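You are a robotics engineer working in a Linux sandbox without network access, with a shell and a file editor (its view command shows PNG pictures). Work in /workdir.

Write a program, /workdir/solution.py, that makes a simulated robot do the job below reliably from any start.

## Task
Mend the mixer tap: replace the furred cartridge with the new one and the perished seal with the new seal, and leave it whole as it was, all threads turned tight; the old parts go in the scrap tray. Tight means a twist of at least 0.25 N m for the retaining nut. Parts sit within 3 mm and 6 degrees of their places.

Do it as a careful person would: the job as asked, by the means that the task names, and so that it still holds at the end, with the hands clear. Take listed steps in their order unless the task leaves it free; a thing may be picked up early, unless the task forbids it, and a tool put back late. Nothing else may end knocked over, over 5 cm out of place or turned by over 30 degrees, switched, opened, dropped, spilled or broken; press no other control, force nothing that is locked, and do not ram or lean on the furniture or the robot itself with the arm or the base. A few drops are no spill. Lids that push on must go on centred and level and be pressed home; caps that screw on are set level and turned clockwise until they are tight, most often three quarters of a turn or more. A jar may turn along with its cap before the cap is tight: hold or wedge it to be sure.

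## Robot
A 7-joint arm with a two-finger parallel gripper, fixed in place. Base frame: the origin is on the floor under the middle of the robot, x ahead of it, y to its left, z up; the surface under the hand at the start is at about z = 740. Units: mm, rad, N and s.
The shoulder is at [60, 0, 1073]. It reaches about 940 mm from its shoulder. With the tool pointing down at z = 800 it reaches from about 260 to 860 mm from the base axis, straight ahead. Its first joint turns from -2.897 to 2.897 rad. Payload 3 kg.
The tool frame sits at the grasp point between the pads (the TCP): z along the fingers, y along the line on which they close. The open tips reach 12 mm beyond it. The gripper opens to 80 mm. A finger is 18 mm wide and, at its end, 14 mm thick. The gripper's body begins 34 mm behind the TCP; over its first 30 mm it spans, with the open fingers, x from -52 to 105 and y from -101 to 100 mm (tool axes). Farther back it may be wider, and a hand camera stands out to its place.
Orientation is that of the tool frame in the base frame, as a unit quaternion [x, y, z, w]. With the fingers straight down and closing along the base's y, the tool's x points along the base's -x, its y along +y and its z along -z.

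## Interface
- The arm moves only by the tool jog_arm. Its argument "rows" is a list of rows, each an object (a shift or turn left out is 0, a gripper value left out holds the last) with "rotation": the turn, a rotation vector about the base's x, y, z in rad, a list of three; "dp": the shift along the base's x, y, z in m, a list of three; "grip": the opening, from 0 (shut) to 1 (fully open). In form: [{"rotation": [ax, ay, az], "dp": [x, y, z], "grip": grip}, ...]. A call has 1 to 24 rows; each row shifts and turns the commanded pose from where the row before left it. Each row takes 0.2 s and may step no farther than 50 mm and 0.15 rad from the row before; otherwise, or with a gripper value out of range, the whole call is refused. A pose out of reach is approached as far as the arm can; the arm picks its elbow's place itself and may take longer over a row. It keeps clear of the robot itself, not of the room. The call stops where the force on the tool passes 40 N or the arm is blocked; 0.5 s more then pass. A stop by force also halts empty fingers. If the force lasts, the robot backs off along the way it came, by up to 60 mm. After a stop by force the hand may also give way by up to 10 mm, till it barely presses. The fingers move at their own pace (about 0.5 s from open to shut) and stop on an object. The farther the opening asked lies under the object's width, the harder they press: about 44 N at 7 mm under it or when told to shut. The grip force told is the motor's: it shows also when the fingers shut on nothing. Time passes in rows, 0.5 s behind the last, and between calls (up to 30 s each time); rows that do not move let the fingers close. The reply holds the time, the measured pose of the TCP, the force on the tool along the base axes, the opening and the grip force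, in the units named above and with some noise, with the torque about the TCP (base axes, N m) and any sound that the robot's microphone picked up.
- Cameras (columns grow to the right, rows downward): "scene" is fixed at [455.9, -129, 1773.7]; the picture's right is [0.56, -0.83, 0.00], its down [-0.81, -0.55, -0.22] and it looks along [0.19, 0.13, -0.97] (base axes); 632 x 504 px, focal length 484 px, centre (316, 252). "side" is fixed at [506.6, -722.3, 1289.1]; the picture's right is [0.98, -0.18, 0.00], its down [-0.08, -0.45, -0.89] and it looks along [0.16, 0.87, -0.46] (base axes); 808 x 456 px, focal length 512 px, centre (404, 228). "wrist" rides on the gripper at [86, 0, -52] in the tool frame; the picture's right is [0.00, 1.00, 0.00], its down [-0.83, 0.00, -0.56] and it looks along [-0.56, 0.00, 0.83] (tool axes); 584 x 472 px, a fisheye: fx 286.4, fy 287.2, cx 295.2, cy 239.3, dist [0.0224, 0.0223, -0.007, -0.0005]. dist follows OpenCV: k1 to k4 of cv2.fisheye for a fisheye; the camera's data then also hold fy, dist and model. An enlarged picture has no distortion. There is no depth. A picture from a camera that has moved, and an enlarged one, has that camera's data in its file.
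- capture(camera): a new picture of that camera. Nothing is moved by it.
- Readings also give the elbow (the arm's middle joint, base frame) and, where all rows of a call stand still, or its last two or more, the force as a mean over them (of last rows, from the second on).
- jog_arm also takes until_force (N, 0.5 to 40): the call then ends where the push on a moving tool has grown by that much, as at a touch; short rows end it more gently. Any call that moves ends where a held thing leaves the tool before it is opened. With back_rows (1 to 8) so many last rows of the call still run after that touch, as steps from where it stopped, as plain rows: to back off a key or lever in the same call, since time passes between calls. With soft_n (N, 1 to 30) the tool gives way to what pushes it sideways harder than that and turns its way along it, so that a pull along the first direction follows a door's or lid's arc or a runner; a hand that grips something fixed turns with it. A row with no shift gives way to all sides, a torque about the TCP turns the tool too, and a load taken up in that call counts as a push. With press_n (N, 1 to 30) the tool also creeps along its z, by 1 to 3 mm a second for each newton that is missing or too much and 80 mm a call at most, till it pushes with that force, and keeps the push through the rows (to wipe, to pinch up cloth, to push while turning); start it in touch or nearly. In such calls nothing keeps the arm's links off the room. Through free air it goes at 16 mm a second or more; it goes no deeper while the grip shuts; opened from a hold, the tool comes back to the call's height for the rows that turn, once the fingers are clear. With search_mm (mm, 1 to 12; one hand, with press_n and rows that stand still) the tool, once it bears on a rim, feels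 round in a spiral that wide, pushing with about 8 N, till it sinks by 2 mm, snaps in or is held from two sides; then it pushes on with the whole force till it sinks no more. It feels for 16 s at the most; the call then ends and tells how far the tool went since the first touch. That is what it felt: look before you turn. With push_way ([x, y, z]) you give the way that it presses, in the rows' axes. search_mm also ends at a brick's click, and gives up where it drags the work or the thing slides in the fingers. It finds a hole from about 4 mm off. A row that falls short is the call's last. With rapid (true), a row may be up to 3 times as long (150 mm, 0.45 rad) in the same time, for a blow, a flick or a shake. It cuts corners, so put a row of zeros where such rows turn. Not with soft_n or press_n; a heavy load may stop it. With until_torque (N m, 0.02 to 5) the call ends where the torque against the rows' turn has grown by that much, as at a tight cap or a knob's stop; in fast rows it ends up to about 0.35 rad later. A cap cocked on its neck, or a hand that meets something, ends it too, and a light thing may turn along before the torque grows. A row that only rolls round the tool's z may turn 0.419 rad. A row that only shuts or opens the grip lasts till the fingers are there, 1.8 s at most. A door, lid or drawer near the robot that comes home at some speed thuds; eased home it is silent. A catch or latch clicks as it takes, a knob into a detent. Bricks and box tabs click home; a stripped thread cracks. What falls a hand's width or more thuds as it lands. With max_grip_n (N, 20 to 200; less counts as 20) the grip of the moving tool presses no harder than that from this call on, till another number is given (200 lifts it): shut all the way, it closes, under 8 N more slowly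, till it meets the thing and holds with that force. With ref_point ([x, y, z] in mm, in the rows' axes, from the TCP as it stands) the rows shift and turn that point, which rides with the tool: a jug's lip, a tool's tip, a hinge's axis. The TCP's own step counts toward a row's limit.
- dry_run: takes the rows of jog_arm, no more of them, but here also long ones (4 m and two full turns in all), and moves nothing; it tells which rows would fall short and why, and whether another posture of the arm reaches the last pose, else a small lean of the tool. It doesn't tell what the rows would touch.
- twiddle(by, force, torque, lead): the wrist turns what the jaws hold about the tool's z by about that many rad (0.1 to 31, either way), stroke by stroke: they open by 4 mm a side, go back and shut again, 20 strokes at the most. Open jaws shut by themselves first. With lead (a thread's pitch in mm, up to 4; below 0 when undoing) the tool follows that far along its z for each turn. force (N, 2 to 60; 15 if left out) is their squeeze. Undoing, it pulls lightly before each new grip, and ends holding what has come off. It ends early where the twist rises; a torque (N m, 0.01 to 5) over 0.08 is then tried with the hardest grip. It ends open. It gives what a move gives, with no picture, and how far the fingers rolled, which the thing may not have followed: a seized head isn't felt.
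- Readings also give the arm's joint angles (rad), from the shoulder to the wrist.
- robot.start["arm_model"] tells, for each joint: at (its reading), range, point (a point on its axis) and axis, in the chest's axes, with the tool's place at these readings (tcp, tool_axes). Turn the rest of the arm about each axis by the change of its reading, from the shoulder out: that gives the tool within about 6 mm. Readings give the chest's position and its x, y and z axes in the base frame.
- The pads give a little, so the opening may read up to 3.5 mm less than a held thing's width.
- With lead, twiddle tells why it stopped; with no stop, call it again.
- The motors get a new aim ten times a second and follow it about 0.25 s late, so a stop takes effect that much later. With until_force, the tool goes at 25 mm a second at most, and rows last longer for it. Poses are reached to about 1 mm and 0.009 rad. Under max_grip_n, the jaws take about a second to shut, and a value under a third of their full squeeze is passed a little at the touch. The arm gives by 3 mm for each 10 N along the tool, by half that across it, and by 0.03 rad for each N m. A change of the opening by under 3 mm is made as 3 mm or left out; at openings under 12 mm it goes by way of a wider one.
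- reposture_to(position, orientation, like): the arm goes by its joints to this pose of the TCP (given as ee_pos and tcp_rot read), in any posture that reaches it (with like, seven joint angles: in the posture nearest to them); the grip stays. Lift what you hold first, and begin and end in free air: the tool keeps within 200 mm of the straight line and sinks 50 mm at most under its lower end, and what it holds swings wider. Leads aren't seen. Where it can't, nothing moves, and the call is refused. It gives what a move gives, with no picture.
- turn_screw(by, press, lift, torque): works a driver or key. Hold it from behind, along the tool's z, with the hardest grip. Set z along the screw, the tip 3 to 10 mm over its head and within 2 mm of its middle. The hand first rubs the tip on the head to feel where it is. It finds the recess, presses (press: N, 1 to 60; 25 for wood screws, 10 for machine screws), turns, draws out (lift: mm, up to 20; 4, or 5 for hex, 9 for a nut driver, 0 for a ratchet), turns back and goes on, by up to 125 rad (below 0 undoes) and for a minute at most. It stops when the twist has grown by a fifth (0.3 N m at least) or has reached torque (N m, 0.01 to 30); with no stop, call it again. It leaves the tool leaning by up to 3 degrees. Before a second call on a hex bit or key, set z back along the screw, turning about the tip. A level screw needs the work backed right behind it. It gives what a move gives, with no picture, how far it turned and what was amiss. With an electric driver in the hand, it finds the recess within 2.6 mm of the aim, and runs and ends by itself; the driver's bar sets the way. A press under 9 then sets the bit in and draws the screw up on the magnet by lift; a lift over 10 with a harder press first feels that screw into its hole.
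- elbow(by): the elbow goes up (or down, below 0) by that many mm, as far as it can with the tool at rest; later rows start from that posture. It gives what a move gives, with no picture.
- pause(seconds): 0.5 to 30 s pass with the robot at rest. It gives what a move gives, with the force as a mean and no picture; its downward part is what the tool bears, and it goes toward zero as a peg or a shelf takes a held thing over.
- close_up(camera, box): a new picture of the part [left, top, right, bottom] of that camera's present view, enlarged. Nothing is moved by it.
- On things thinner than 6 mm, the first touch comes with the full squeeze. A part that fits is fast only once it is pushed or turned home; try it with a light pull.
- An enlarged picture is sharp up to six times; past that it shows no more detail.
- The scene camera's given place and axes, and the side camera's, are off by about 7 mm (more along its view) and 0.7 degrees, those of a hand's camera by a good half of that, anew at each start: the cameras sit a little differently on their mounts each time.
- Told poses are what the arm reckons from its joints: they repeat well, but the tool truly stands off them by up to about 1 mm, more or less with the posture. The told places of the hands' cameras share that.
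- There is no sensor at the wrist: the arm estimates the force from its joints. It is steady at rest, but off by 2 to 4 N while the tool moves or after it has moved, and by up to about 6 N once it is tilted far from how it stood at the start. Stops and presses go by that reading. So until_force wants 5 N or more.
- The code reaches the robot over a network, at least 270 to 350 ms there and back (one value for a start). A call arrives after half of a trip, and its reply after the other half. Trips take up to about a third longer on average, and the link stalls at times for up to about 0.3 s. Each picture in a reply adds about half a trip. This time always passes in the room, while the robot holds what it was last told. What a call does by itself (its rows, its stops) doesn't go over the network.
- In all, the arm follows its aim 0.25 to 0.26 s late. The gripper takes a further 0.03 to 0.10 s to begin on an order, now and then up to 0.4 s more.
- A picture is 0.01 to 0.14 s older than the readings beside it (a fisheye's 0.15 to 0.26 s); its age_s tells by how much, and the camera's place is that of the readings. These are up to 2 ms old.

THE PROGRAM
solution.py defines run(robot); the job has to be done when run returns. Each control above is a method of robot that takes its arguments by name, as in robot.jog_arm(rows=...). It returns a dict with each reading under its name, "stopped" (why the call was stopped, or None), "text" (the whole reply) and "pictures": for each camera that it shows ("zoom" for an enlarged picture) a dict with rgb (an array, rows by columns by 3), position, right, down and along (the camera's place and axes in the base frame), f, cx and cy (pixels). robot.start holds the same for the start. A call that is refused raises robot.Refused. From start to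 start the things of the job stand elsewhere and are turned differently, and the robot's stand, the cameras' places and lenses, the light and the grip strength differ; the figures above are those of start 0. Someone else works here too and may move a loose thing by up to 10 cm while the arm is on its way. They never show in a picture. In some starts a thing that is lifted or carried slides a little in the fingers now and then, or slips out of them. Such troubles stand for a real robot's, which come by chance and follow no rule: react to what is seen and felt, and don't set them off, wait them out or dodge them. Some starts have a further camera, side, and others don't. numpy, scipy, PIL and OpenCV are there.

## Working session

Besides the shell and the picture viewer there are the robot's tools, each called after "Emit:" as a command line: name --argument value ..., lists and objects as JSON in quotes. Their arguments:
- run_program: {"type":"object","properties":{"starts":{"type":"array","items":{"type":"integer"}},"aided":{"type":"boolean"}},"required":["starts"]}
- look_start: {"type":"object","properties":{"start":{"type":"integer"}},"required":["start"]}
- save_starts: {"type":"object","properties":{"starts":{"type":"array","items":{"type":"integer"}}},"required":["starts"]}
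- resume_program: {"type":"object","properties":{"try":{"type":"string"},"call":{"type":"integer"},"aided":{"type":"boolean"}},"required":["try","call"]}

Start 0 reads:
clock: 0.0
ee_pos: [493.5, 34.9, 1090.2]
tcp_rot: [0.0, 1.0, 0.0, 0.0]
contact_force: [0.0, 0.0, 0.0]
torque: [0.0, 0.0, 0.0]
gripper_width: 80.0
finger_force: 0.1
joint angles: [0.077, -0.356, 0.003, 2.398, 0.002, 1.1, 0.079]
elbow: [27.0, -2.2, 1398.1]
chest position: [-0.1, -0.1, 1072.9]
chest axes: [[1.0, -0.0002, 0.0], [0.0002, 1.0, 0.0], [0.0, 0.0, 1.0]]
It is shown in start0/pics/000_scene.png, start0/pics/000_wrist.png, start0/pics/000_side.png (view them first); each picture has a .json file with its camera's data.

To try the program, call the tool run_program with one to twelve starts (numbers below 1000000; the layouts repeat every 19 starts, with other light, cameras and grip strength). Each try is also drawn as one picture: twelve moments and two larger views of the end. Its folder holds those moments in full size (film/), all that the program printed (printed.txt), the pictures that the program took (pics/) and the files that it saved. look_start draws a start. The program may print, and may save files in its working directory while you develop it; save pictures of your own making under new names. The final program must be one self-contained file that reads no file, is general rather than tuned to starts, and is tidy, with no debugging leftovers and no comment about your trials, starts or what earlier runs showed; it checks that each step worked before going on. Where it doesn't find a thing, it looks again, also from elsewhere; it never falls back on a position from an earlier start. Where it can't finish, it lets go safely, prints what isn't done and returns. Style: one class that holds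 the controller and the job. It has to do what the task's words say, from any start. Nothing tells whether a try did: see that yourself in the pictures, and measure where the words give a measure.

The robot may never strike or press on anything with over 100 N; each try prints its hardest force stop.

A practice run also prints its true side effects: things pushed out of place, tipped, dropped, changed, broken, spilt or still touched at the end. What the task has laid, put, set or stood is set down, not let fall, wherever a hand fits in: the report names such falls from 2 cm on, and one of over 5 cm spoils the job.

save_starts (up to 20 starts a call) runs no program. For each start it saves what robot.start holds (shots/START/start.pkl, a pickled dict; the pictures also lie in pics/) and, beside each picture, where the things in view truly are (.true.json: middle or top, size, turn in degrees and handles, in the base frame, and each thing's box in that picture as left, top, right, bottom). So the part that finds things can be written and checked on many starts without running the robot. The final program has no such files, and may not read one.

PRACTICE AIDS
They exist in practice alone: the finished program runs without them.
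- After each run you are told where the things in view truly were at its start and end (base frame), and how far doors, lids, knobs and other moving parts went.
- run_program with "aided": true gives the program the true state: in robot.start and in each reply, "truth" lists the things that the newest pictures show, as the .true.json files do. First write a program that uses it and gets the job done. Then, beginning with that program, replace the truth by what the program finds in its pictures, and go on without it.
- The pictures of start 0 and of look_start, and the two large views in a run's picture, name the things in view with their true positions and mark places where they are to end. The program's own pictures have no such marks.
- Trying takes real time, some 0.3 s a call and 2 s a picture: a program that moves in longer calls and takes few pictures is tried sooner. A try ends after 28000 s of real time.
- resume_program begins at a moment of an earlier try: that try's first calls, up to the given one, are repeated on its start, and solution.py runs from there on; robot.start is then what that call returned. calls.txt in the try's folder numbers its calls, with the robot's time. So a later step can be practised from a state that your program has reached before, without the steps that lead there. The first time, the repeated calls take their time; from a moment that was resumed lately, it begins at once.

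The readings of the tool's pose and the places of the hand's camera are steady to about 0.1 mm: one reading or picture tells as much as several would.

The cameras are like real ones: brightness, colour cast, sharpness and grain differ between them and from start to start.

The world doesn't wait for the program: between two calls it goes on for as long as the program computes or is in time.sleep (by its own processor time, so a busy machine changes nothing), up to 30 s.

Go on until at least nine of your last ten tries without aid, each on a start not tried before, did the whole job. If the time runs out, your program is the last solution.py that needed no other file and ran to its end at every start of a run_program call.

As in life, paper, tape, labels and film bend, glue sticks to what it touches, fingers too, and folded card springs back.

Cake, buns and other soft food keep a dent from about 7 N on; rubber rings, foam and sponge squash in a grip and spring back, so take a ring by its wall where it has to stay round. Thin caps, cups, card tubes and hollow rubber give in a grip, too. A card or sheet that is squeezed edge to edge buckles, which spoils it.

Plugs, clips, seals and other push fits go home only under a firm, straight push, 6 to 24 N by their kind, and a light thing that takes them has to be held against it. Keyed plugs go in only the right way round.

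```bash
cd /workdir && ls -laR . | head -50 && cat start0/pics/*.json; nproc; python3 -V
```

```text
.:
total 16
drwxr-xr-x  4 agent agent 4096 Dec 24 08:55 .
drwxr-xr-x 22 root  root  4096 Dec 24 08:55 ..
drwxr-xr-x  2 agent agent 4096 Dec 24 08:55 pics
drwxr-xr-x  3 agent agent 4096 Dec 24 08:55 start0

./pics:
total 8
drwxr-xr-x 2 agent agent 4096 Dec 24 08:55 .
drwxr-xr-x 4 agent agent 4096 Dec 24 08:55 ..

./start0:
total 12
drwxr-xr-x 3 agent agent 4096 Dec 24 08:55 .
drwxr-xr-x 4 agent agent 4096 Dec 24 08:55 ..
drwxr-xr-x 2 agent agent 4096 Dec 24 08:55 pics

./start0/pics:
total 1268
drwxr-xr-x 2 agent agent   4096 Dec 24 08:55 .
drwxr-xr-x 3 agent agent   4096 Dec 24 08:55 ..
-rw-r--r-- 1 agent agent    195 Jan  1  1970 000_scene.json
-rw-r--r-- 1 agent agent 380409 Jan  1  1970 000_scene.png
-rw-r--r-- 1 agent agent    193 Jan  1  1970 000_side.json
-rw-r--r-- 1 agent agent 508757 Jan  1  1970 000_side.png
-rw-r--r-- 1 agent agent    264 Jan  1  1970 000_wrist.json
-rw-r--r-- 1 agent agent 384326 Jan  1  1970 000_wrist.png
{"position": [455.9, -129.0, 1773.7], "right": [0.5593, -0.829, 0.0], "down": [-0.8078, -0.545, -0.2246], "along": [0.1862, 0.1256, -0.9745], "f": 483.7, "cx": 316.0, "cy": 252.0, "age_s": 0.058}{"position": [506.6, -722.3, 1289.1], "right": [0.983, -0.1837, 0.0], "down": [-0.0838, -0.4482, -0.89], "along": [0.1635, 0.8748, -0.456], "f": 511.8, "cx": 404.0, "cy": 228.0, "age_s": 0.042}{"position": [406.4, 34.3, 1142.3], "right": [-0.0003, 1.0, 0.0005], "down": [0.8278, -0.0, 0.561], "along": [0.561, 0.0005, -0.8278], "f": 286.4, "cx": 295.2, "cy": 239.3, "fy": 287.2, "dist": [0.0224, 0.0223, -0.007, -0.0005], "model": "fisheye", "age_s": 0.208}2
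Python 3.13.15
```

View /workdir/start0/pics/000_scene.png

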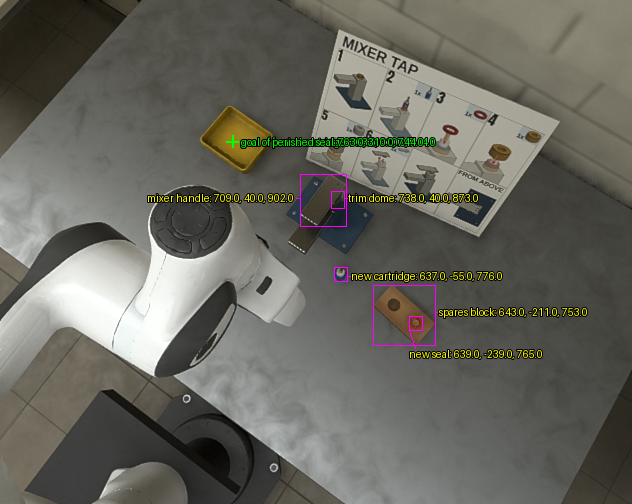

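View /workdir/start0/pics/000_wrist.png

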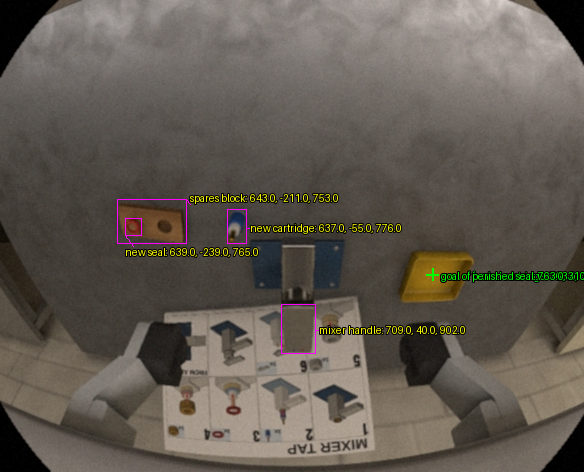

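View /workdir/start0/pics/000_side.png

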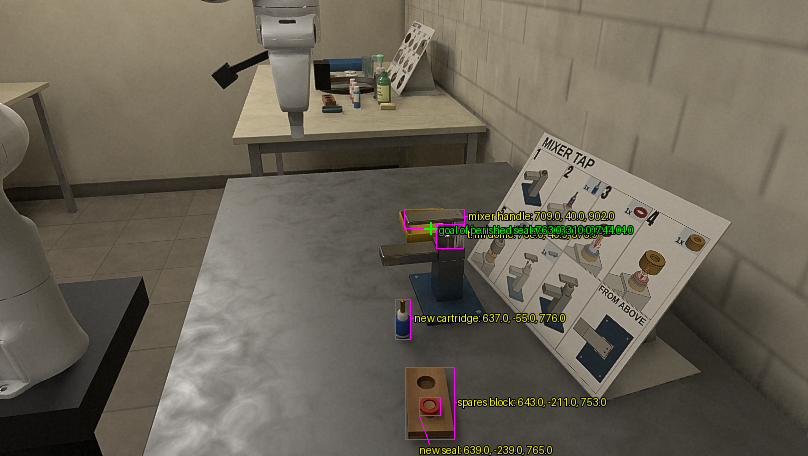

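Emit:
save_starts --starts '[0,1,2,3,4,5,6,7,8,9,10,11,12,13,14,15,16,17,18]'

```text
shots/0: start.pkl, pics/000_scene.true.json, pics/000_wrist.true.json, pics/000_side.true.json
shots/1: start.pkl, pics/000_scene.true.json, pics/000_wrist.true.json, pics/000_side.true.json
shots/2: start.pkl, pics/000_scene.true.json, pics/000_wrist.true.json, pics/000_side.true.json
shots/3: start.pkl, pics/000_scene.true.json, pics/000_wrist.true.json, pics/000_side.true.json
shots/4: start.pkl, pics/000_scene.true.json, pics/000_wrist.true.json, pics/000_side.true.json
shots/5: start.pkl, pics/000_scene.true.json, pics/000_wrist.true.json, pics/000_side.true.json
shots/6: start.pkl, pics/000_scene.true.json, pics/000_wrist.true.json, pics/000_side.true.json
shots/7: start.pkl, pics/000_scene.true.json, pics/000_wrist.true.json, pics/000_side.true.json
shots/8: start.pkl, pics/000_scene.true.json, pics/000_wrist.true.json, pics/000_side.true.json
shots/9: start.pkl, pics/000_scene.true.json, pics/000_wrist.true.json, pics/000_side.true.json
shots/10: start.pkl, pics/000_scene.true.json, pics/000_wrist.true.json, pics/000_side.true.json
shots/11: start.pkl, pics/000_scene.true.json, pics/000_wrist.true.json, pics/000_side.true.json
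shots/12: start.pkl, pics/000_scene.true.json, pics/000_wrist.true.json, pics/000_side.true.json
shots/13: start.pkl, pics/000_scene.true.json, pics/000_wrist.true.json, pics/000_side.true.json
shots/14: start.pkl, pics/000_scene.true.json, pics/000_wrist.true.json, pics/000_side.true.json
shots/15: start.pkl, pics/000_scene.true.json, pics/000_wrist.true.json, pics/000_side.true.json
shots/16: start.pkl, pics/000_scene.true.json, pics/000_wrist.true.json, pics/000_side.true.json
shots/17: start.pkl, pics/000_scene.true.json, pics/000_wrist.true.json, pics/000_side.true.json
shots/18: start.pkl, pics/000_scene.true.json, pics/000_wrist.true.json, pics/000_side.true.json
```

```bash
cd /workdir && ls shots/0 shots/0/pics; for f in shots/0/pics/*.true.json; do echo $f; cat $f; echo; done; python3 -c "
import pickle
d=pickle.load(open('shots/0/start.pkl','rb'))
for k,v in d.items():
    if k=='pictures':
        for c,p in v.items(): print(c,{a:(b.shape if hasattr(b,'shape') else b) for a,b in p.items()})
    else: print(k,v)
"; pip list 2>/dev/null; free -g
```

```text
shots/0:
pics
start.pkl

shots/0/pics:
000_scene.json
000_scene.png
000_scene.true.json
000_side.json
000_side.png
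000_side.true.json
000_wrist.json
000_wrist.png
000_wrist.true.json
shots/0/pics/000_scene.true.json
{"time_s": 0.0, "things": [{"name": "new cartridge", "centre": [637.0, -55.0, 776.0], "size": [25.0, 25.0, 72.0], "yaw": 141.0, "tilt": 0, "foot_top_z": [740.0, 812.0], "box": [334, 267, 347, 281]}, {"name": "new seal", "centre": [639.0, -239.0, 765.0], "size": [28.0, 28.0, 5.0], "yaw": -99.0, "tilt": 0, "foot_top_z": [763.0, 768.0], "box": [409, 316, 422, 330]}, {"name": "trim dome", "centre": [738.0, 40.0, 873.0], "size": [47.0, 47.0, 29.0], "yaw": -90.0, "tilt": 0, "foot_top_z": [858.0, 887.0], "box": [331, 191, 344, 208]}, {"name": "mixer handle", "centre": [709.0, 40.0, 902.0], "size": [39.0, 98.0, 22.0], "yaw": -90.0, "tilt": 0, "foot_top_z": [891.0, 913.0], "box": [300, 174, 346, 226]}, {"name": "scrap", "top": [763.0, 310.0, 744.0], "size": [124.0, 104.0], "yaw": -92.0}, {"name": "spares block", "centre": [643.0, -211.0, 753.0], "size": [120.0, 60.0, 27.0], "yaw": -99.0, "tilt": 0, "foot_top_z": [740.0, 767.0], "box": [373, 285, 435, 345]}]}
shots/0/pics/000_side.true.json
{"time_s": 0.0, "things": [{"name": "new cartridge", "centre": [637.0, -55.0, 776.0], "size": [25.0, 25.0, 72.0], "yaw": 141.0, "tilt": 0, "foot_top_z": [740.0, 812.0], "box": [395, 299, 410, 339]}, {"name": "new seal", "centre": [639.0, -239.0, 765.0], "size": [28.0, 28.0, 5.0], "yaw": -99.0, "tilt": 0, "foot_top_z": [763.0, 768.0], "box": [419, 397, 440, 415]}, {"name": "trim dome", "centre": [738.0, 40.0, 873.0], "size": [47.0, 47.0, 29.0], "yaw": -90.0, "tilt": 0, "foot_top_z": [858.0, 887.0], "box": [436, 224, 463, 248]}, {"name": "mixer handle", "centre": [709.0, 40.0, 902.0], "size": [39.0, 98.0, 22.0], "yaw": -90.0, "tilt": 0, "foot_top_z": [891.0, 913.0], "box": [404, 209, 464, 228]}, {"name":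 "scrap", "top": [763.0, 310.0, 744.0], "size": [124.0, 104.0], "yaw": -92.0}, {"name": "spares block", "centre": [643.0, -211.0, 753.0], "size": [120.0, 60.0, 27.0], "yaw": -99.0, "tilt": 0, "foot_top_z": [740.0, 767.0], "box": [405, 367, 454, 439]}]}
shots/0/pics/000_wrist.true.json
{"time_s": 0.0, "things": [{"name": "new cartridge", "centre": [637.0, -55.0, 776.0], "size": [25.0, 25.0, 72.0], "yaw": 141.0, "tilt": 0, "foot_top_z": [740.0, 812.0], "box": [227, 209, 246, 243]}, {"name": "new seal", "centre": [639.0, -239.0, 765.0], "size": [28.0, 28.0, 5.0], "yaw": -99.0, "tilt": 0, "foot_top_z": [763.0, 768.0], "box": [125, 218, 141, 235]}, {"name": "trim dome", "centre": [738.0, 40.0, 873.0], "size": [47.0, 47.0, 29.0], "yaw": -90.0, "tilt": 0, "foot_top_z": [858.0, 887.0]}, {"name": "mixer handle", "centre": [709.0, 40.0, 902.0], "size": [39.0, 98.0, 22.0], "yaw": -90.0, "tilt": 0, "foot_top_z": [891.0, 913.0], "box": [281, 304, 315, 353]}, {"name": "scrap", "top": [763.0, 310.0, 744.0], "size": [124.0, 104.0], "yaw": -92.0}, {"name": "spares block", "centre": [643.0, -211.0, 753.0], "size": [120.0, 60.0, 27.0], "yaw": -99.0, "tilt": 0, "foot_top_z": [740.0, 767.0], "box": [117, 199, 186, 243]}]}
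stopped None
text clock: 0.0
ee_pos: [493.5, 34.9, 1090.2]
tcp_rot: [0.0, 1.0, 0.0, 0.0]
contact_force: [0.0, 0.0, 0.0]
torque: [0.0, 0.0, 0.0]
gripper_width: 80.0
finger_force: 0.1
joint angles: [0.077, -0.356, 0.003, 2.398, 0.002, 1.1, 0.079]
elbow: [27.0, -2.2, 1398.1]
chest position: [-0.1, -0.1, 1072.9]
chest axes: [[1.0, -0.0002, 0.0], [0.0002, 1.0, 0.0], [0.0, 0.0, 1.0]]
clock 0.0
ee_pos [493.5, 34.9, 1090.2]
tcp_rot [0.0, 1.0, 0.0, 0.0]
contact_force [0.0, 0.0, 0.0]
torque [0.0, 0.0, 0.0]
gripper_width 80.0
finger_force 0.1
joint angles [0.077, -0.356, 0.003, 2.398, 0.002, 1.1, 0.079]
elbow [27.0, -2.2, 1398.1]
chest position [-0.1, -0.1, 1072.9]
chest axes [[1.0, -0.0002, 0.0], [0.0002, 1.0, 0.0], [0.0, 0.0, 1.0]]
scene {'position': (3,), 'right': (3,), 'down': (3,), 'along': (3,), 'f': 483.7, 'cx': 316.0, 'cy': 252.0, 'age_s': 0.058, 'rgb': (504, 632, 3)}
wrist {'position': (3,), 'right': (3,), 'down': (3,), 'along': (3,), 'f': 286.4, 'cx': 295.2, 'cy': 239.3, 'fy': 287.2, 'dist': (4,), 'model': 'fisheye', 'age_s': 0.208, 'rgb': (472, 584, 3)}
side {'position': (3,), 'right': (3,), 'down': (3,), 'along': (3,), 'f': 511.8, 'cx': 404.0, 'cy': 228.0, 'age_s': 0.042, 'rgb': (456, 808, 3)}
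arm_model {'at': [0.07679, -0.35605, 0.00367, 2.39808, 0.00175, 1.09938, 0.07906], 'range': [[-2.86234, 2.86234], [-1.72788, 1.72788], [-2.86234, 2.86234], [0.10472, 3.03687], [-2.86234, 2.86234], [-0.57596, 3.12414], [-3.64774, 2.07694]], 'point': [[60.0, 0.0, 0.0], [60.0, 0.0, 0.0], [-49.8, -8.5, 296.2], [27.3, -2.2, 324.9], [405.6, 28.1, 224.1], [405.6, 28.1, 224.1], [493.4, 35.1, 117.1]], 'axis': [[0.0, 0.0, 1.0], [-0.0768, 0.997, 0.0], [-0.3475, -0.0268, 0.9373], [-0.0802, 0.9968, -0.0013], [0.8881, 0.0709, -0.4541], [-0.0794, 0.9968, 0.0003], [0.0, 0.0003, -1.0]], 'slides': [False, False, False, False, False, False, False], 'tcp': [493.4, 35.1, 17.1], 'tool_axes': [[-1.0, -0.0004, 0.0], [-0.0004, 1.0, 0.0003], [0.0, 0.0003, -1.0]]}
               total        used        free      shared  buff/cache   available
Mem:               3           0           3           0           0           3
Swap:              0           0           0
```

```bash
cd /workdir && python3 -c "
import json,pickle
for s in range(19):
    d=pickle.load(open(f'shots/{s}/start.pkl','rb'))
    print('==',s,d['ee_pos'],list(d['pictures']), d['pictures']['scene']['position'],d['pictures']['scene']['rgb'].shape,d['pictures']['wrist']['rgb'].shape,d['pictures']['wrist']['f'])
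    seen={}
    for c in ('scene','wrist','side'):
        t=json.load(open(f'shots/{s}/pics/000_{c}.true.json'))
        t=t if isinstance(t,list) else t.get('things',t)
        for o in t:
            seen[o['name']]={k:v for k,v in o.items() if k not in('name','box')}
    for k,v in seen.items(): print('  ',k,v)
"
```

```text
== 0 [493.5, 34.9, 1090.2] ['scene', 'wrist', 'side'] [ 455.9 -129.  1773.7] (504, 632, 3) (472, 584, 3) 286.4
   new cartridge {'centre': [637.0, -55.0, 776.0], 'size': [25.0, 25.0, 72.0], 'yaw': 141.0, 'tilt': 0, 'foot_top_z': [740.0, 812.0]}
   new seal {'centre': [639.0, -239.0, 765.0], 'size': [28.0, 28.0, 5.0], 'yaw': -99.0, 'tilt': 0, 'foot_top_z': [763.0, 768.0]}
   trim dome {'centre': [738.0, 40.0, 873.0], 'size': [47.0, 47.0, 29.0], 'yaw': -90.0, 'tilt': 0, 'foot_top_z': [858.0, 887.0]}
   mixer handle {'centre': [709.0, 40.0, 902.0], 'size': [39.0, 98.0, 22.0], 'yaw': -90.0, 'tilt': 0, 'foot_top_z': [891.0, 913.0]}
   scrap {'top': [763.0, 310.0, 744.0], 'size': [124.0, 104.0], 'yaw': -92.0}
   spares block {'centre': [643.0, -211.0, 753.0], 'size': [120.0, 60.0, 27.0], 'yaw': -99.0, 'tilt': 0, 'foot_top_z': [740.0, 767.0]}
== 1 [416.0, 19.1, 1071.7] ['scene', 'wrist', 'side'] [ 292.4 -273.  2093.3] (504, 632, 3) (472, 584, 3) 286.4
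   new cartridge {'centre': [627.0, -241.0, 776.0], 'size': [25.0, 25.0, 72.0], 'yaw': -157.0, 'tilt': 0, 'foot_top_z': [740.0, 812.0]}
   new seal {'centre': [597.0, -152.0, 765.0], 'size': [28.0, 28.0, 5.0], 'yaw': -127.0, 'tilt': 0, 'foot_top_z': [763.0, 768.0]}
   trim dome {'centre': [688.0, 40.0, 873.0], 'size': [47.0, 47.0, 29.0], 'yaw': -90.0, 'tilt': 0, 'foot_top_z': [858.0, 887.0]}
   mixer handle {'centre': [659.0, 40.0, 902.0], 'size': [39.0, 98.0, 22.0], 'yaw': -90.0, 'tilt': 0, 'foot_top_z': [891.0, 913.0]}
   scrap {'top': [699.0, 355.0, 744.0], 'size': [124.0, 104.0], 'yaw': -68.0}
   spares block {'centre': [613.0, -129.0, 753.0], 'size': [120.0, 60.0, 27.0], 'yaw': -127.0, 'tilt': 0, 'foot_top_z': [740.0, 767.0]}
== 2 [398.1, -33.7, 1072.7] ['scene', 'wrist', 'side'] [ 663.    15.  1776.5] (504, 632, 3) (472, 584, 3) 286.4
   new cartridge {'centre': [772.0, -61.0, 776.0], 'size': [25.0, 25.0, 72.0], 'yaw': 175.0, 'tilt': 0, 'foot_top_z': [740.0, 812.0]}
   new seal {'centre': [669.0, -153.0, 765.0], 'size': [28.0, 28.0, 5.0], 'yaw': -82.0, 'tilt': 0, 'foot_top_z': [763.0, 768.0]}
   trim dome {'centre': [788.0, 90.0, 873.0], 'size': [47.0, 47.0, 29.0], 'yaw': -90.0, 'tilt': 0, 'foot_top_z': [858.0, 887.0]}
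   mixer handle {'centre': [759.0, 90.0, 902.0], 'size': [39.0, 98.0, 22.0], 'yaw': -90.0, 'tilt': 0, 'foot_top_z': [891.0, 913.0]}
   scrap {'top': [778.0, 352.0, 744.0], 'size': [124.0, 104.0], 'yaw': -85.0}
   spares block {'centre': [665.0, -125.0, 753.0], 'size': [120.0, 60.0, 27.0], 'yaw': -82.0, 'tilt': 0, 'foot_top_z': [740.0, 767.0]}
== 3 [444.6, 179.6, 1132.3] ['scene', 'wrist', 'side'] [ 366.8  232.  1724.9] (504, 632, 3) (472, 584, 3) 286.4
   new cartridge {'centre': [742.0, -118.0, 776.0], 'size': [25.0, 25.0, 72.0], 'yaw': -127.0, 'tilt': 0, 'foot_top_z': [740.0, 812.0]}
   new seal {'centre': [617.0, -127.0, 765.0], 'size': [28.0, 28.0, 5.0], 'yaw': -58.0, 'tilt': 0, 'foot_top_z': [763.0, 768.0]}
   trim dome {'centre': [738.0, 40.0, 873.0], 'size': [47.0, 47.0, 29.0], 'yaw': -90.0, 'tilt': 0, 'foot_top_z': [858.0, 887.0]}
   mixer handle {'centre': [709.0, 40.0, 902.0], 'size': [39.0, 98.0, 22.0], 'yaw': -90.0, 'tilt': 0, 'foot_top_z': [891.0, 913.0]}
   scrap {'top': [630.0, 220.0, 744.0], 'size': [124.0, 104.0], 'yaw': -94.0}
   scrap tray {'centre': [630.0, 220.0, 754.0], 'size': [130.0, 110.0, 28.0], 'yaw': -94.0, 'tilt': 0, 'foot_top_z': [740.0, 768.0]}
== 4 [505.1, -20.0, 1109.2] ['scene', 'wrist', 'side'] [ 203.8  206.9 2062.5] (504, 632, 3) (472, 584, 3) 286.4
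   new cartridge {'centre': [719.0, -293.0, 776.0], 'size': [25.0, 25.0, 72.0], 'yaw': 151.0, 'tilt': 0, 'foot_top_z': [740.0, 812.0]}
   new seal {'centre': [649.0, -326.0, 765.0], 'size': [28.0, 28.0, 5.0], 'yaw': -82.0, 'tilt': 0, 'foot_top_z': [763.0, 768.0]}
   trim dome {'centre': [688.0, -10.0, 873.0], 'size': [47.0, 47.0, 29.0], 'yaw': -90.0, 'tilt': 0, 'foot_top_z': [858.0, 887.0]}
   mixer handle {'centre': [659.0, -10.0, 902.0], 'size': [39.0, 98.0, 22.0], 'yaw': -90.0, 'tilt': 0, 'foot_top_z': [891.0, 913.0]}
   scrap {'top': [631.0, 231.0, 744.0], 'size': [124.0, 104.0], 'yaw': -78.0}
== 5 [412.2, -165.5, 1144.6] ['scene', 'wrist', 'side'] [ 468.2 -171.8 1771.3] (504, 632, 3) (472, 584, 3) 286.4
   new cartridge {'centre': [672.0, 29.0, 776.0], 'size': [25.0, 25.0, 72.0], 'yaw': 79.0, 'tilt': 0, 'foot_top_z': [740.0, 812.0]}
   new seal {'centre': [636.0, -274.0, 765.0], 'size': [28.0, 28.0, 5.0], 'yaw': -103.0, 'tilt': 0, 'foot_top_z': [763.0, 768.0]}
   trim dome {'centre': [788.0, -10.0, 873.0], 'size': [47.0, 47.0, 29.0], 'yaw': -90.0, 'tilt': 0, 'foot_top_z': [858.0, 887.0]}
   mixer handle {'centre': [759.0, -10.0, 902.0], 'size': [39.0, 98.0, 22.0], 'yaw': -90.0, 'tilt': 0, 'foot_top_z': [891.0, 913.0]}
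   scrap {'top': [736.0, 213.0, 744.0], 'size': [124.0, 104.0], 'yaw': -53.0}
== 6 [375.3, 51.2, 1176.6] ['scene', 'wrist', 'side'] [ 333.6  -64.7 1776.3] (504, 632, 3) (472, 584, 3) 286.4
   new cartridge {'centre': [642.0, -250.0, 776.0], 'size': [25.0, 25.0, 72.0], 'yaw': -114.0, 'tilt': 0, 'foot_top_z': [740.0, 812.0]}
   new seal {'centre': [629.0, -142.0, 765.0], 'size': [28.0, 28.0, 5.0], 'yaw': -81.0, 'tilt': 0, 'foot_top_z': [763.0, 768.0]}
   trim dome {'centre': [738.0, 140.0, 873.0], 'size': [47.0, 47.0, 29.0], 'yaw': -90.0, 'tilt': 0, 'foot_top_z': [858.0, 887.0]}
   mixer handle {'centre': [709.0, 140.0, 902.0], 'size': [39.0, 98.0, 22.0], 'yaw': -90.0, 'tilt': 0, 'foot_top_z': [891.0, 913.0]}
   scrap {'top': [805.0, 388.0, 744.0], 'size': [124.0, 104.0], 'yaw': -74.0}
== 7 [476.1, -180.1, 1143.9] ['scene', 'wrist', 'side'] [ 294.5  207.  1758.8] (504, 632, 3) (472, 584, 3) 286.4
   new cartridge {'centre': [745.0, -160.0, 776.0], 'size': [25.0, 25.0, 72.0], 'yaw': 80.0, 'tilt': 0, 'foot_top_z': [740.0, 812.0]}
   new seal {'centre': [543.0, -220.0, 765.0], 'size': [28.0, 28.0, 5.0], 'yaw': -114.0, 'tilt': 0, 'foot_top_z': [763.0, 768.0]}
   trim dome {'centre': [688.0, 40.0, 873.0], 'size': [47.0, 47.0, 29.0], 'yaw': -90.0, 'tilt': 0, 'foot_top_z': [858.0, 887.0]}
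   mixer handle {'centre': [659.0, 40.0, 902.0], 'size': [39.0, 98.0, 22.0], 'yaw': -90.0, 'tilt': 0, 'foot_top_z': [891.0, 913.0]}
   scrap {'top': [638.0, 278.0, 744.0], 'size': [124.0, 104.0], 'yaw': -113.0}
   spares block {'centre': [555.0, -195.0, 753.0], 'size': [120.0, 60.0, 27.0], 'yaw': -114.0, 'tilt': 0, 'foot_top_z': [740.0, 767.0]}
== 8 [357.6, -151.9, 1128.2] ['scene', 'wrist', 'side'] [ 474.1  326.  1752.7] (504, 632, 3) (472, 584, 3) 286.4
   new cartridge {'centre': [503.0, -7.0, 776.0], 'size': [25.0, 25.0, 72.0], 'yaw': -5.0, 'tilt': 0, 'foot_top_z': [740.0, 812.0]}
   new seal {'centre': [633.0, -157.0, 765.0], 'size': [28.0, 28.0, 5.0], 'yaw': -99.0, 'tilt': 0, 'foot_top_z': [763.0, 768.0]}
   trim dome {'centre': [688.0, 40.0, 873.0], 'size': [47.0, 47.0, 29.0], 'yaw': -90.0, 'tilt': 0, 'foot_top_z': [858.0, 887.0]}
   mixer handle {'centre': [659.0, 40.0, 902.0], 'size': [39.0, 98.0, 22.0], 'yaw': -90.0, 'tilt': 0, 'foot_top_z': [891.0, 913.0]}
   scrap {'top': [600.0, 290.0, 744.0], 'size': [124.0, 104.0], 'yaw': -106.0}
== 9 [264.1, 350.9, 1174.0] ['scene', 'wrist', 'side'] [ 427.8 -164.4 1786.6] (504, 632, 3) (472, 584, 3) 286.4
   new cartridge {'centre': [784.0, -3.0, 776.0], 'size': [25.0, 25.0, 72.0], 'yaw': 177.0, 'tilt': 0, 'foot_top_z': [740.0, 812.0]}
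   new seal {'centre': [722.0, -155.0, 765.0], 'size': [28.0, 28.0, 5.0], 'yaw': -84.0, 'tilt': 0, 'foot_top_z': [763.0, 768.0]}
   trim dome {'centre': [788.0, 140.0, 873.0], 'size': [47.0, 47.0, 29.0], 'yaw': -90.0, 'tilt': 0, 'foot_top_z': [858.0, 887.0]}
   mixer handle {'centre': [759.0, 140.0, 902.0], 'size': [39.0, 98.0, 22.0], 'yaw': -90.0, 'tilt': 0, 'foot_top_z': [891.0, 913.0]}
   scrap {'top': [777.0, 368.0, 744.0], 'size': [124.0, 104.0], 'yaw': -105.0}
== 10 [392.4, 118.0, 1174.9] ['scene', 'wrist', 'side'] [ 667.   313.  1749.1] (504, 632, 3) (472, 584, 3) 286.4
   new cartridge {'centre': [738.0, 31.0, 776.0], 'size': [25.0, 25.0, 72.0], 'yaw': 130.0, 'tilt': 0, 'foot_top_z': [740.0, 812.0]}
   new seal {'centre': [711.0, -101.0, 765.0], 'size': [28.0, 28.0, 5.0], 'yaw': -75.0, 'tilt': 0, 'foot_top_z': [763.0, 768.0]}
   trim dome {'centre': [738.0, 140.0, 873.0], 'size': [47.0, 47.0, 29.0], 'yaw': -90.0, 'tilt': 0, 'foot_top_z': [858.0, 887.0]}
   mixer handle {'centre': [709.0, 140.0, 902.0], 'size': [39.0, 98.0, 22.0], 'yaw': -90.0, 'tilt': 0, 'foot_top_z': [891.0, 913.0]}
   scrap {'top': [689.0, 365.0, 744.0], 'size': [124.0, 104.0], 'yaw': -74.0}
== 11 [353.0, 138.1, 1162.0] ['scene', 'wrist', 'side'] [ 757.3  128.9 1820.1] (504, 632, 3) (472, 584, 3) 286.4
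   new cartridge {'centre': [580.0, 108.0, 776.0], 'size': [25.0, 25.0, 72.0], 'yaw': 78.0, 'tilt': 0, 'foot_top_z': [740.0, 812.0]}
   new seal {'centre': [687.0, -102.0, 765.0], 'size': [28.0, 28.0, 5.0], 'yaw': -64.0, 'tilt': 0, 'foot_top_z': [763.0, 768.0]}
   trim dome {'centre': [788.0, 90.0, 873.0], 'size': [47.0, 47.0, 29.0], 'yaw': -90.0, 'tilt': 0, 'foot_top_z': [858.0, 887.0]}
   mixer handle {'centre': [759.0, 90.0, 902.0], 'size': [39.0, 98.0, 22.0], 'yaw': -90.0, 'tilt': 0, 'foot_top_z': [891.0, 913.0]}
   scrap {'top': [744.0, 279.0, 744.0], 'size': [124.0, 104.0], 'yaw': -74.0}
== 12 [488.4, 11.9, 1125.1] ['scene', 'wrist', 'side'] [ 695.7  -41.3 1760. ] (504, 632, 3) (472, 584, 3) 286.4
   new cartridge {'centre': [773.0, 12.0, 776.0], 'size': [25.0, 25.0, 72.0], 'yaw': 78.0, 'tilt': 0, 'foot_top_z': [740.0, 812.0]}
   new seal {'centre': [787.0, -163.0, 765.0], 'size': [28.0, 28.0, 5.0], 'yaw': -82.0, 'tilt': 0, 'foot_top_z': [763.0, 768.0]}
   trim dome {'centre': [788.0, 140.0, 873.0], 'size': [47.0, 47.0, 29.0], 'yaw': -90.0, 'tilt': 0, 'foot_top_z': [858.0, 887.0]}
   mixer handle {'centre': [759.0, 140.0, 902.0], 'size': [39.0, 98.0, 22.0], 'yaw': -90.0, 'tilt': 0, 'foot_top_z': [891.0, 913.0]}
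   scrap {'top': [680.0, 292.0, 744.0], 'size': [124.0, 104.0], 'yaw': -62.0}
== 13 [528.1, 55.5, 1131.8] ['scene', 'wrist', 'side'] [ 533.2  114.  1779.6] (504, 632, 3) (472, 584, 3) 286.4
   new cartridge {'centre': [625.0, -199.0, 776.0], 'size': [25.0, 25.0, 72.0], 'yaw': 9.0, 'tilt': 0, 'foot_top_z': [740.0, 812.0]}
   new seal {'centre': [663.0, -98.0, 765.0], 'size': [28.0, 28.0, 5.0], 'yaw': -106.0, 'tilt': 0, 'foot_top_z': [763.0, 768.0]}
   trim dome {'centre': [738.0, 90.0, 873.0], 'size': [47.0, 47.0, 29.0], 'yaw': -90.0, 'tilt': 0, 'foot_top_z': [858.0, 887.0]}
   mixer handle {'centre': [709.0, 90.0, 902.0], 'size': [39.0, 98.0, 22.0], 'yaw': -90.0, 'tilt': 0, 'foot_top_z': [891.0, 913.0]}
   scrap {'top': [715.0, 325.0, 744.0], 'size': [124.0, 104.0], 'yaw': -92.0}
   spares block {'centre': [671.0, -71.0, 753.0], 'size': [120.0, 60.0, 27.0], 'yaw': -106.0, 'tilt': 0, 'foot_top_z': [740.0, 767.0]}
== 14 [387.5, -121.0, 1079.6] ['scene', 'wrist', 'side'] [ 595.3 -121.  1765.8] (504, 632, 3) (472, 584, 3) 286.4
   new cartridge {'centre': [762.0, -455.0, 776.0], 'size': [25.0, 25.0, 72.0], 'yaw': -84.0, 'tilt': 0, 'foot_top_z': [740.0, 812.0]}
   new seal {'centre': [436.0, -536.0, 765.0], 'size': [28.0, 28.0, 5.0], 'yaw': -121.0, 'tilt': 0, 'foot_top_z': [763.0, 768.0]}
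   trim dome {'centre': [656.0, -458.0, 873.0], 'size': [47.0, 47.0, 29.0], 'yaw': -135.0, 'tilt': 0, 'foot_top_z': [858.0, 887.0]}
   mixer handle {'centre': [636.0, -438.0, 902.0], 'size': [39.0, 98.0, 22.0], 'yaw': -135.0, 'tilt': 0, 'foot_top_z': [891.0, 913.0]}
   scrap {'top': [744.0, -324.0, 744.0], 'size': [124.0, 104.0], 'yaw': -121.0}
== 15 [304.8, 440.6, 1129.2] ['scene', 'wrist', 'side'] [ 399.4 -136.1 1781.8] (504, 632, 3) (472, 584, 3) 286.4
   new cartridge {'centre': [859.0, -23.0, 776.0], 'size': [25.0, 25.0, 72.0], 'yaw': 24.0, 'tilt': 0, 'foot_top_z': [740.0, 812.0]}
   new seal {'centre': [732.0, -131.0, 765.0], 'size': [28.0, 28.0, 5.0], 'yaw': -77.0, 'tilt': 0, 'foot_top_z': [763.0, 768.0]}
   trim dome {'centre': [738.0, 140.0, 873.0], 'size': [47.0, 47.0, 29.0], 'yaw': -90.0, 'tilt': 0, 'foot_top_z': [858.0, 887.0]}
   mixer handle {'centre': [709.0, 140.0, 902.0], 'size': [39.0, 98.0, 22.0], 'yaw': -90.0, 'tilt': 0, 'foot_top_z': [891.0, 913.0]}
   scrap {'top': [628.0, 323.0, 744.0], 'size': [124.0, 104.0], 'yaw': -74.0}
== 16 [428.4, 34.1, 1078.8] ['scene', 'wrist', 'side'] [ 648.6 -161.5 2113.2] (504, 632, 3) (472, 584, 3) 286.4
   new cartridge {'centre': [789.0, -127.0, 776.0], 'size': [25.0, 25.0, 72.0], 'yaw': -63.0, 'tilt': 0, 'foot_top_z': [740.0, 812.0]}
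   new seal {'centre': [663.0, -205.0, 765.0], 'size': [28.0, 28.0, 5.0], 'yaw': -75.0, 'tilt': 0, 'foot_top_z': [763.0, 768.0]}
   trim dome {'centre': [788.0, 90.0, 873.0], 'size': [47.0, 47.0, 29.0], 'yaw': -90.0, 'tilt': 0, 'foot_top_z': [858.0, 887.0]}
   mixer handle {'centre': [759.0, 90.0, 902.0], 'size': [39.0, 98.0, 22.0], 'yaw': -90.0, 'tilt': 0, 'foot_top_z': [891.0, 913.0]}
   scrap {'top': [801.0, 299.0, 744.0], 'size': [124.0, 104.0], 'yaw': -94.0}
== 17 [353.9, 331.8, 1085.3] ['scene', 'wrist', 'side'] [ 342.9  298.5 1780.3] (504, 632, 3) (472, 584, 3) 286.4
   new cartridge {'centre': [539.0, 142.0, 776.0], 'size': [25.0, 25.0, 72.0], 'yaw': 51.0, 'tilt': 0, 'foot_top_z': [740.0, 812.0]}
   new seal {'centre': [659.0, -208.0, 765.0], 'size': [28.0, 28.0, 5.0], 'yaw': -72.0, 'tilt': 0, 'foot_top_z': [763.0, 768.0]}
   trim dome {'centre': [688.0, 40.0, 873.0], 'size': [47.0, 47.0, 29.0], 'yaw': -90.0, 'tilt': 0, 'foot_top_z': [858.0, 887.0]}
   mixer handle {'centre': [659.0, 40.0, 902.0], 'size': [39.0, 98.0, 22.0], 'yaw': -90.0, 'tilt': 0, 'foot_top_z': [891.0, 913.0]}
   scrap {'top': [699.0, 315.0, 744.0], 'size': [124.0, 104.0], 'yaw': -111.0}
== 18 [382.0, 406.3, 1069.4] ['scene', 'wrist', 'side'] [ 361.2 -144.3 2117.3] (504, 632, 3) (472, 584, 3) 286.4
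   new cartridge {'centre': [697.0, 34.0, 776.0], 'size': [25.0, 25.0, 72.0], 'yaw': -33.0, 'tilt': 0, 'foot_top_z': [740.0, 812.0]}
   new seal {'centre': [827.0, -168.0, 765.0], 'size': [28.0, 28.0, 5.0], 'yaw': -56.0, 'tilt': 0, 'foot_top_z': [763.0, 768.0]}
   trim dome {'centre': [788.0, 140.0, 873.0], 'size': [47.0, 47.0, 29.0], 'yaw': -90.0, 'tilt': 0, 'foot_top_z': [858.0, 887.0]}
   mixer handle {'centre': [759.0, 140.0, 902.0], 'size': [39.0, 98.0, 22.0], 'yaw': -90.0, 'tilt': 0, 'foot_top_z': [891.0, 913.0]}
   scrap {'top': [736.0, 327.0, 744.0], 'size': [124.0, 104.0], 'yaw': -60.0}
```

```bash
cd /workdir && mkdir -p tmp && cat > montage.py <<'E'
import sys
from PIL import Image, ImageDraw
def montage(files,out,cols=4,w=480):
    ims=[Image.open(f).convert('RGB') for f in files]
    h=max(int(i.height*w/i.width) for i in ims)
    rows=(len(ims)+cols-1)//cols
    M=Image.new('RGB',(cols*w,rows*h))
    for k,(i,f) in enumerate(zip(ims,files)):
        i=i.resize((w,int(i.height*w/i.width)),Image.LANCZOS)
        ImageDraw.Draw(i).text((3,3),f[-40:],fill=(255,255,0))
        M.paste(i,((k%cols)*w,(k//cols)*h))
    M.save(out)
if __name__=='__main__':
    montage(sys.argv[4:],sys.argv[1],int(sys.argv[2]),int(sys.argv[3]))
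E
python3 montage.py tmp/m1.png 3 632 shots/{1,2,3,4,5,6,7,8,9}/pics/000_scene.png; python3 montage.py tmp/m2.png 3 632 shots/{10,11,12,13,14,15,16,17,18}/pics/000_scene.png
cat > solution.py <<'E'
import numpy as np
from PIL import Image
def run(robot):
    print(robot.start.get('truth'))
    print([m for m in dir(robot) if not m.startswith('_')])
    for i,(c,b) in enumerate([('scene',[300,20,570,240]),('scene',[310,40,440,150]),('scene',[420,70,560,190]),('scene',[300,110,440,210]),('side',[370,190,500,330]),('side',[375,290,430,345]),('side',[390,360,470,445])]):
        r=robot.close_up(camera=c,box=b)
        p=r['pictures']['zoom']
        print({k:(v if k!='rgb' else v.shape) for k,v in p.items()}, r['text'])
E
```

```text
(no output)
```

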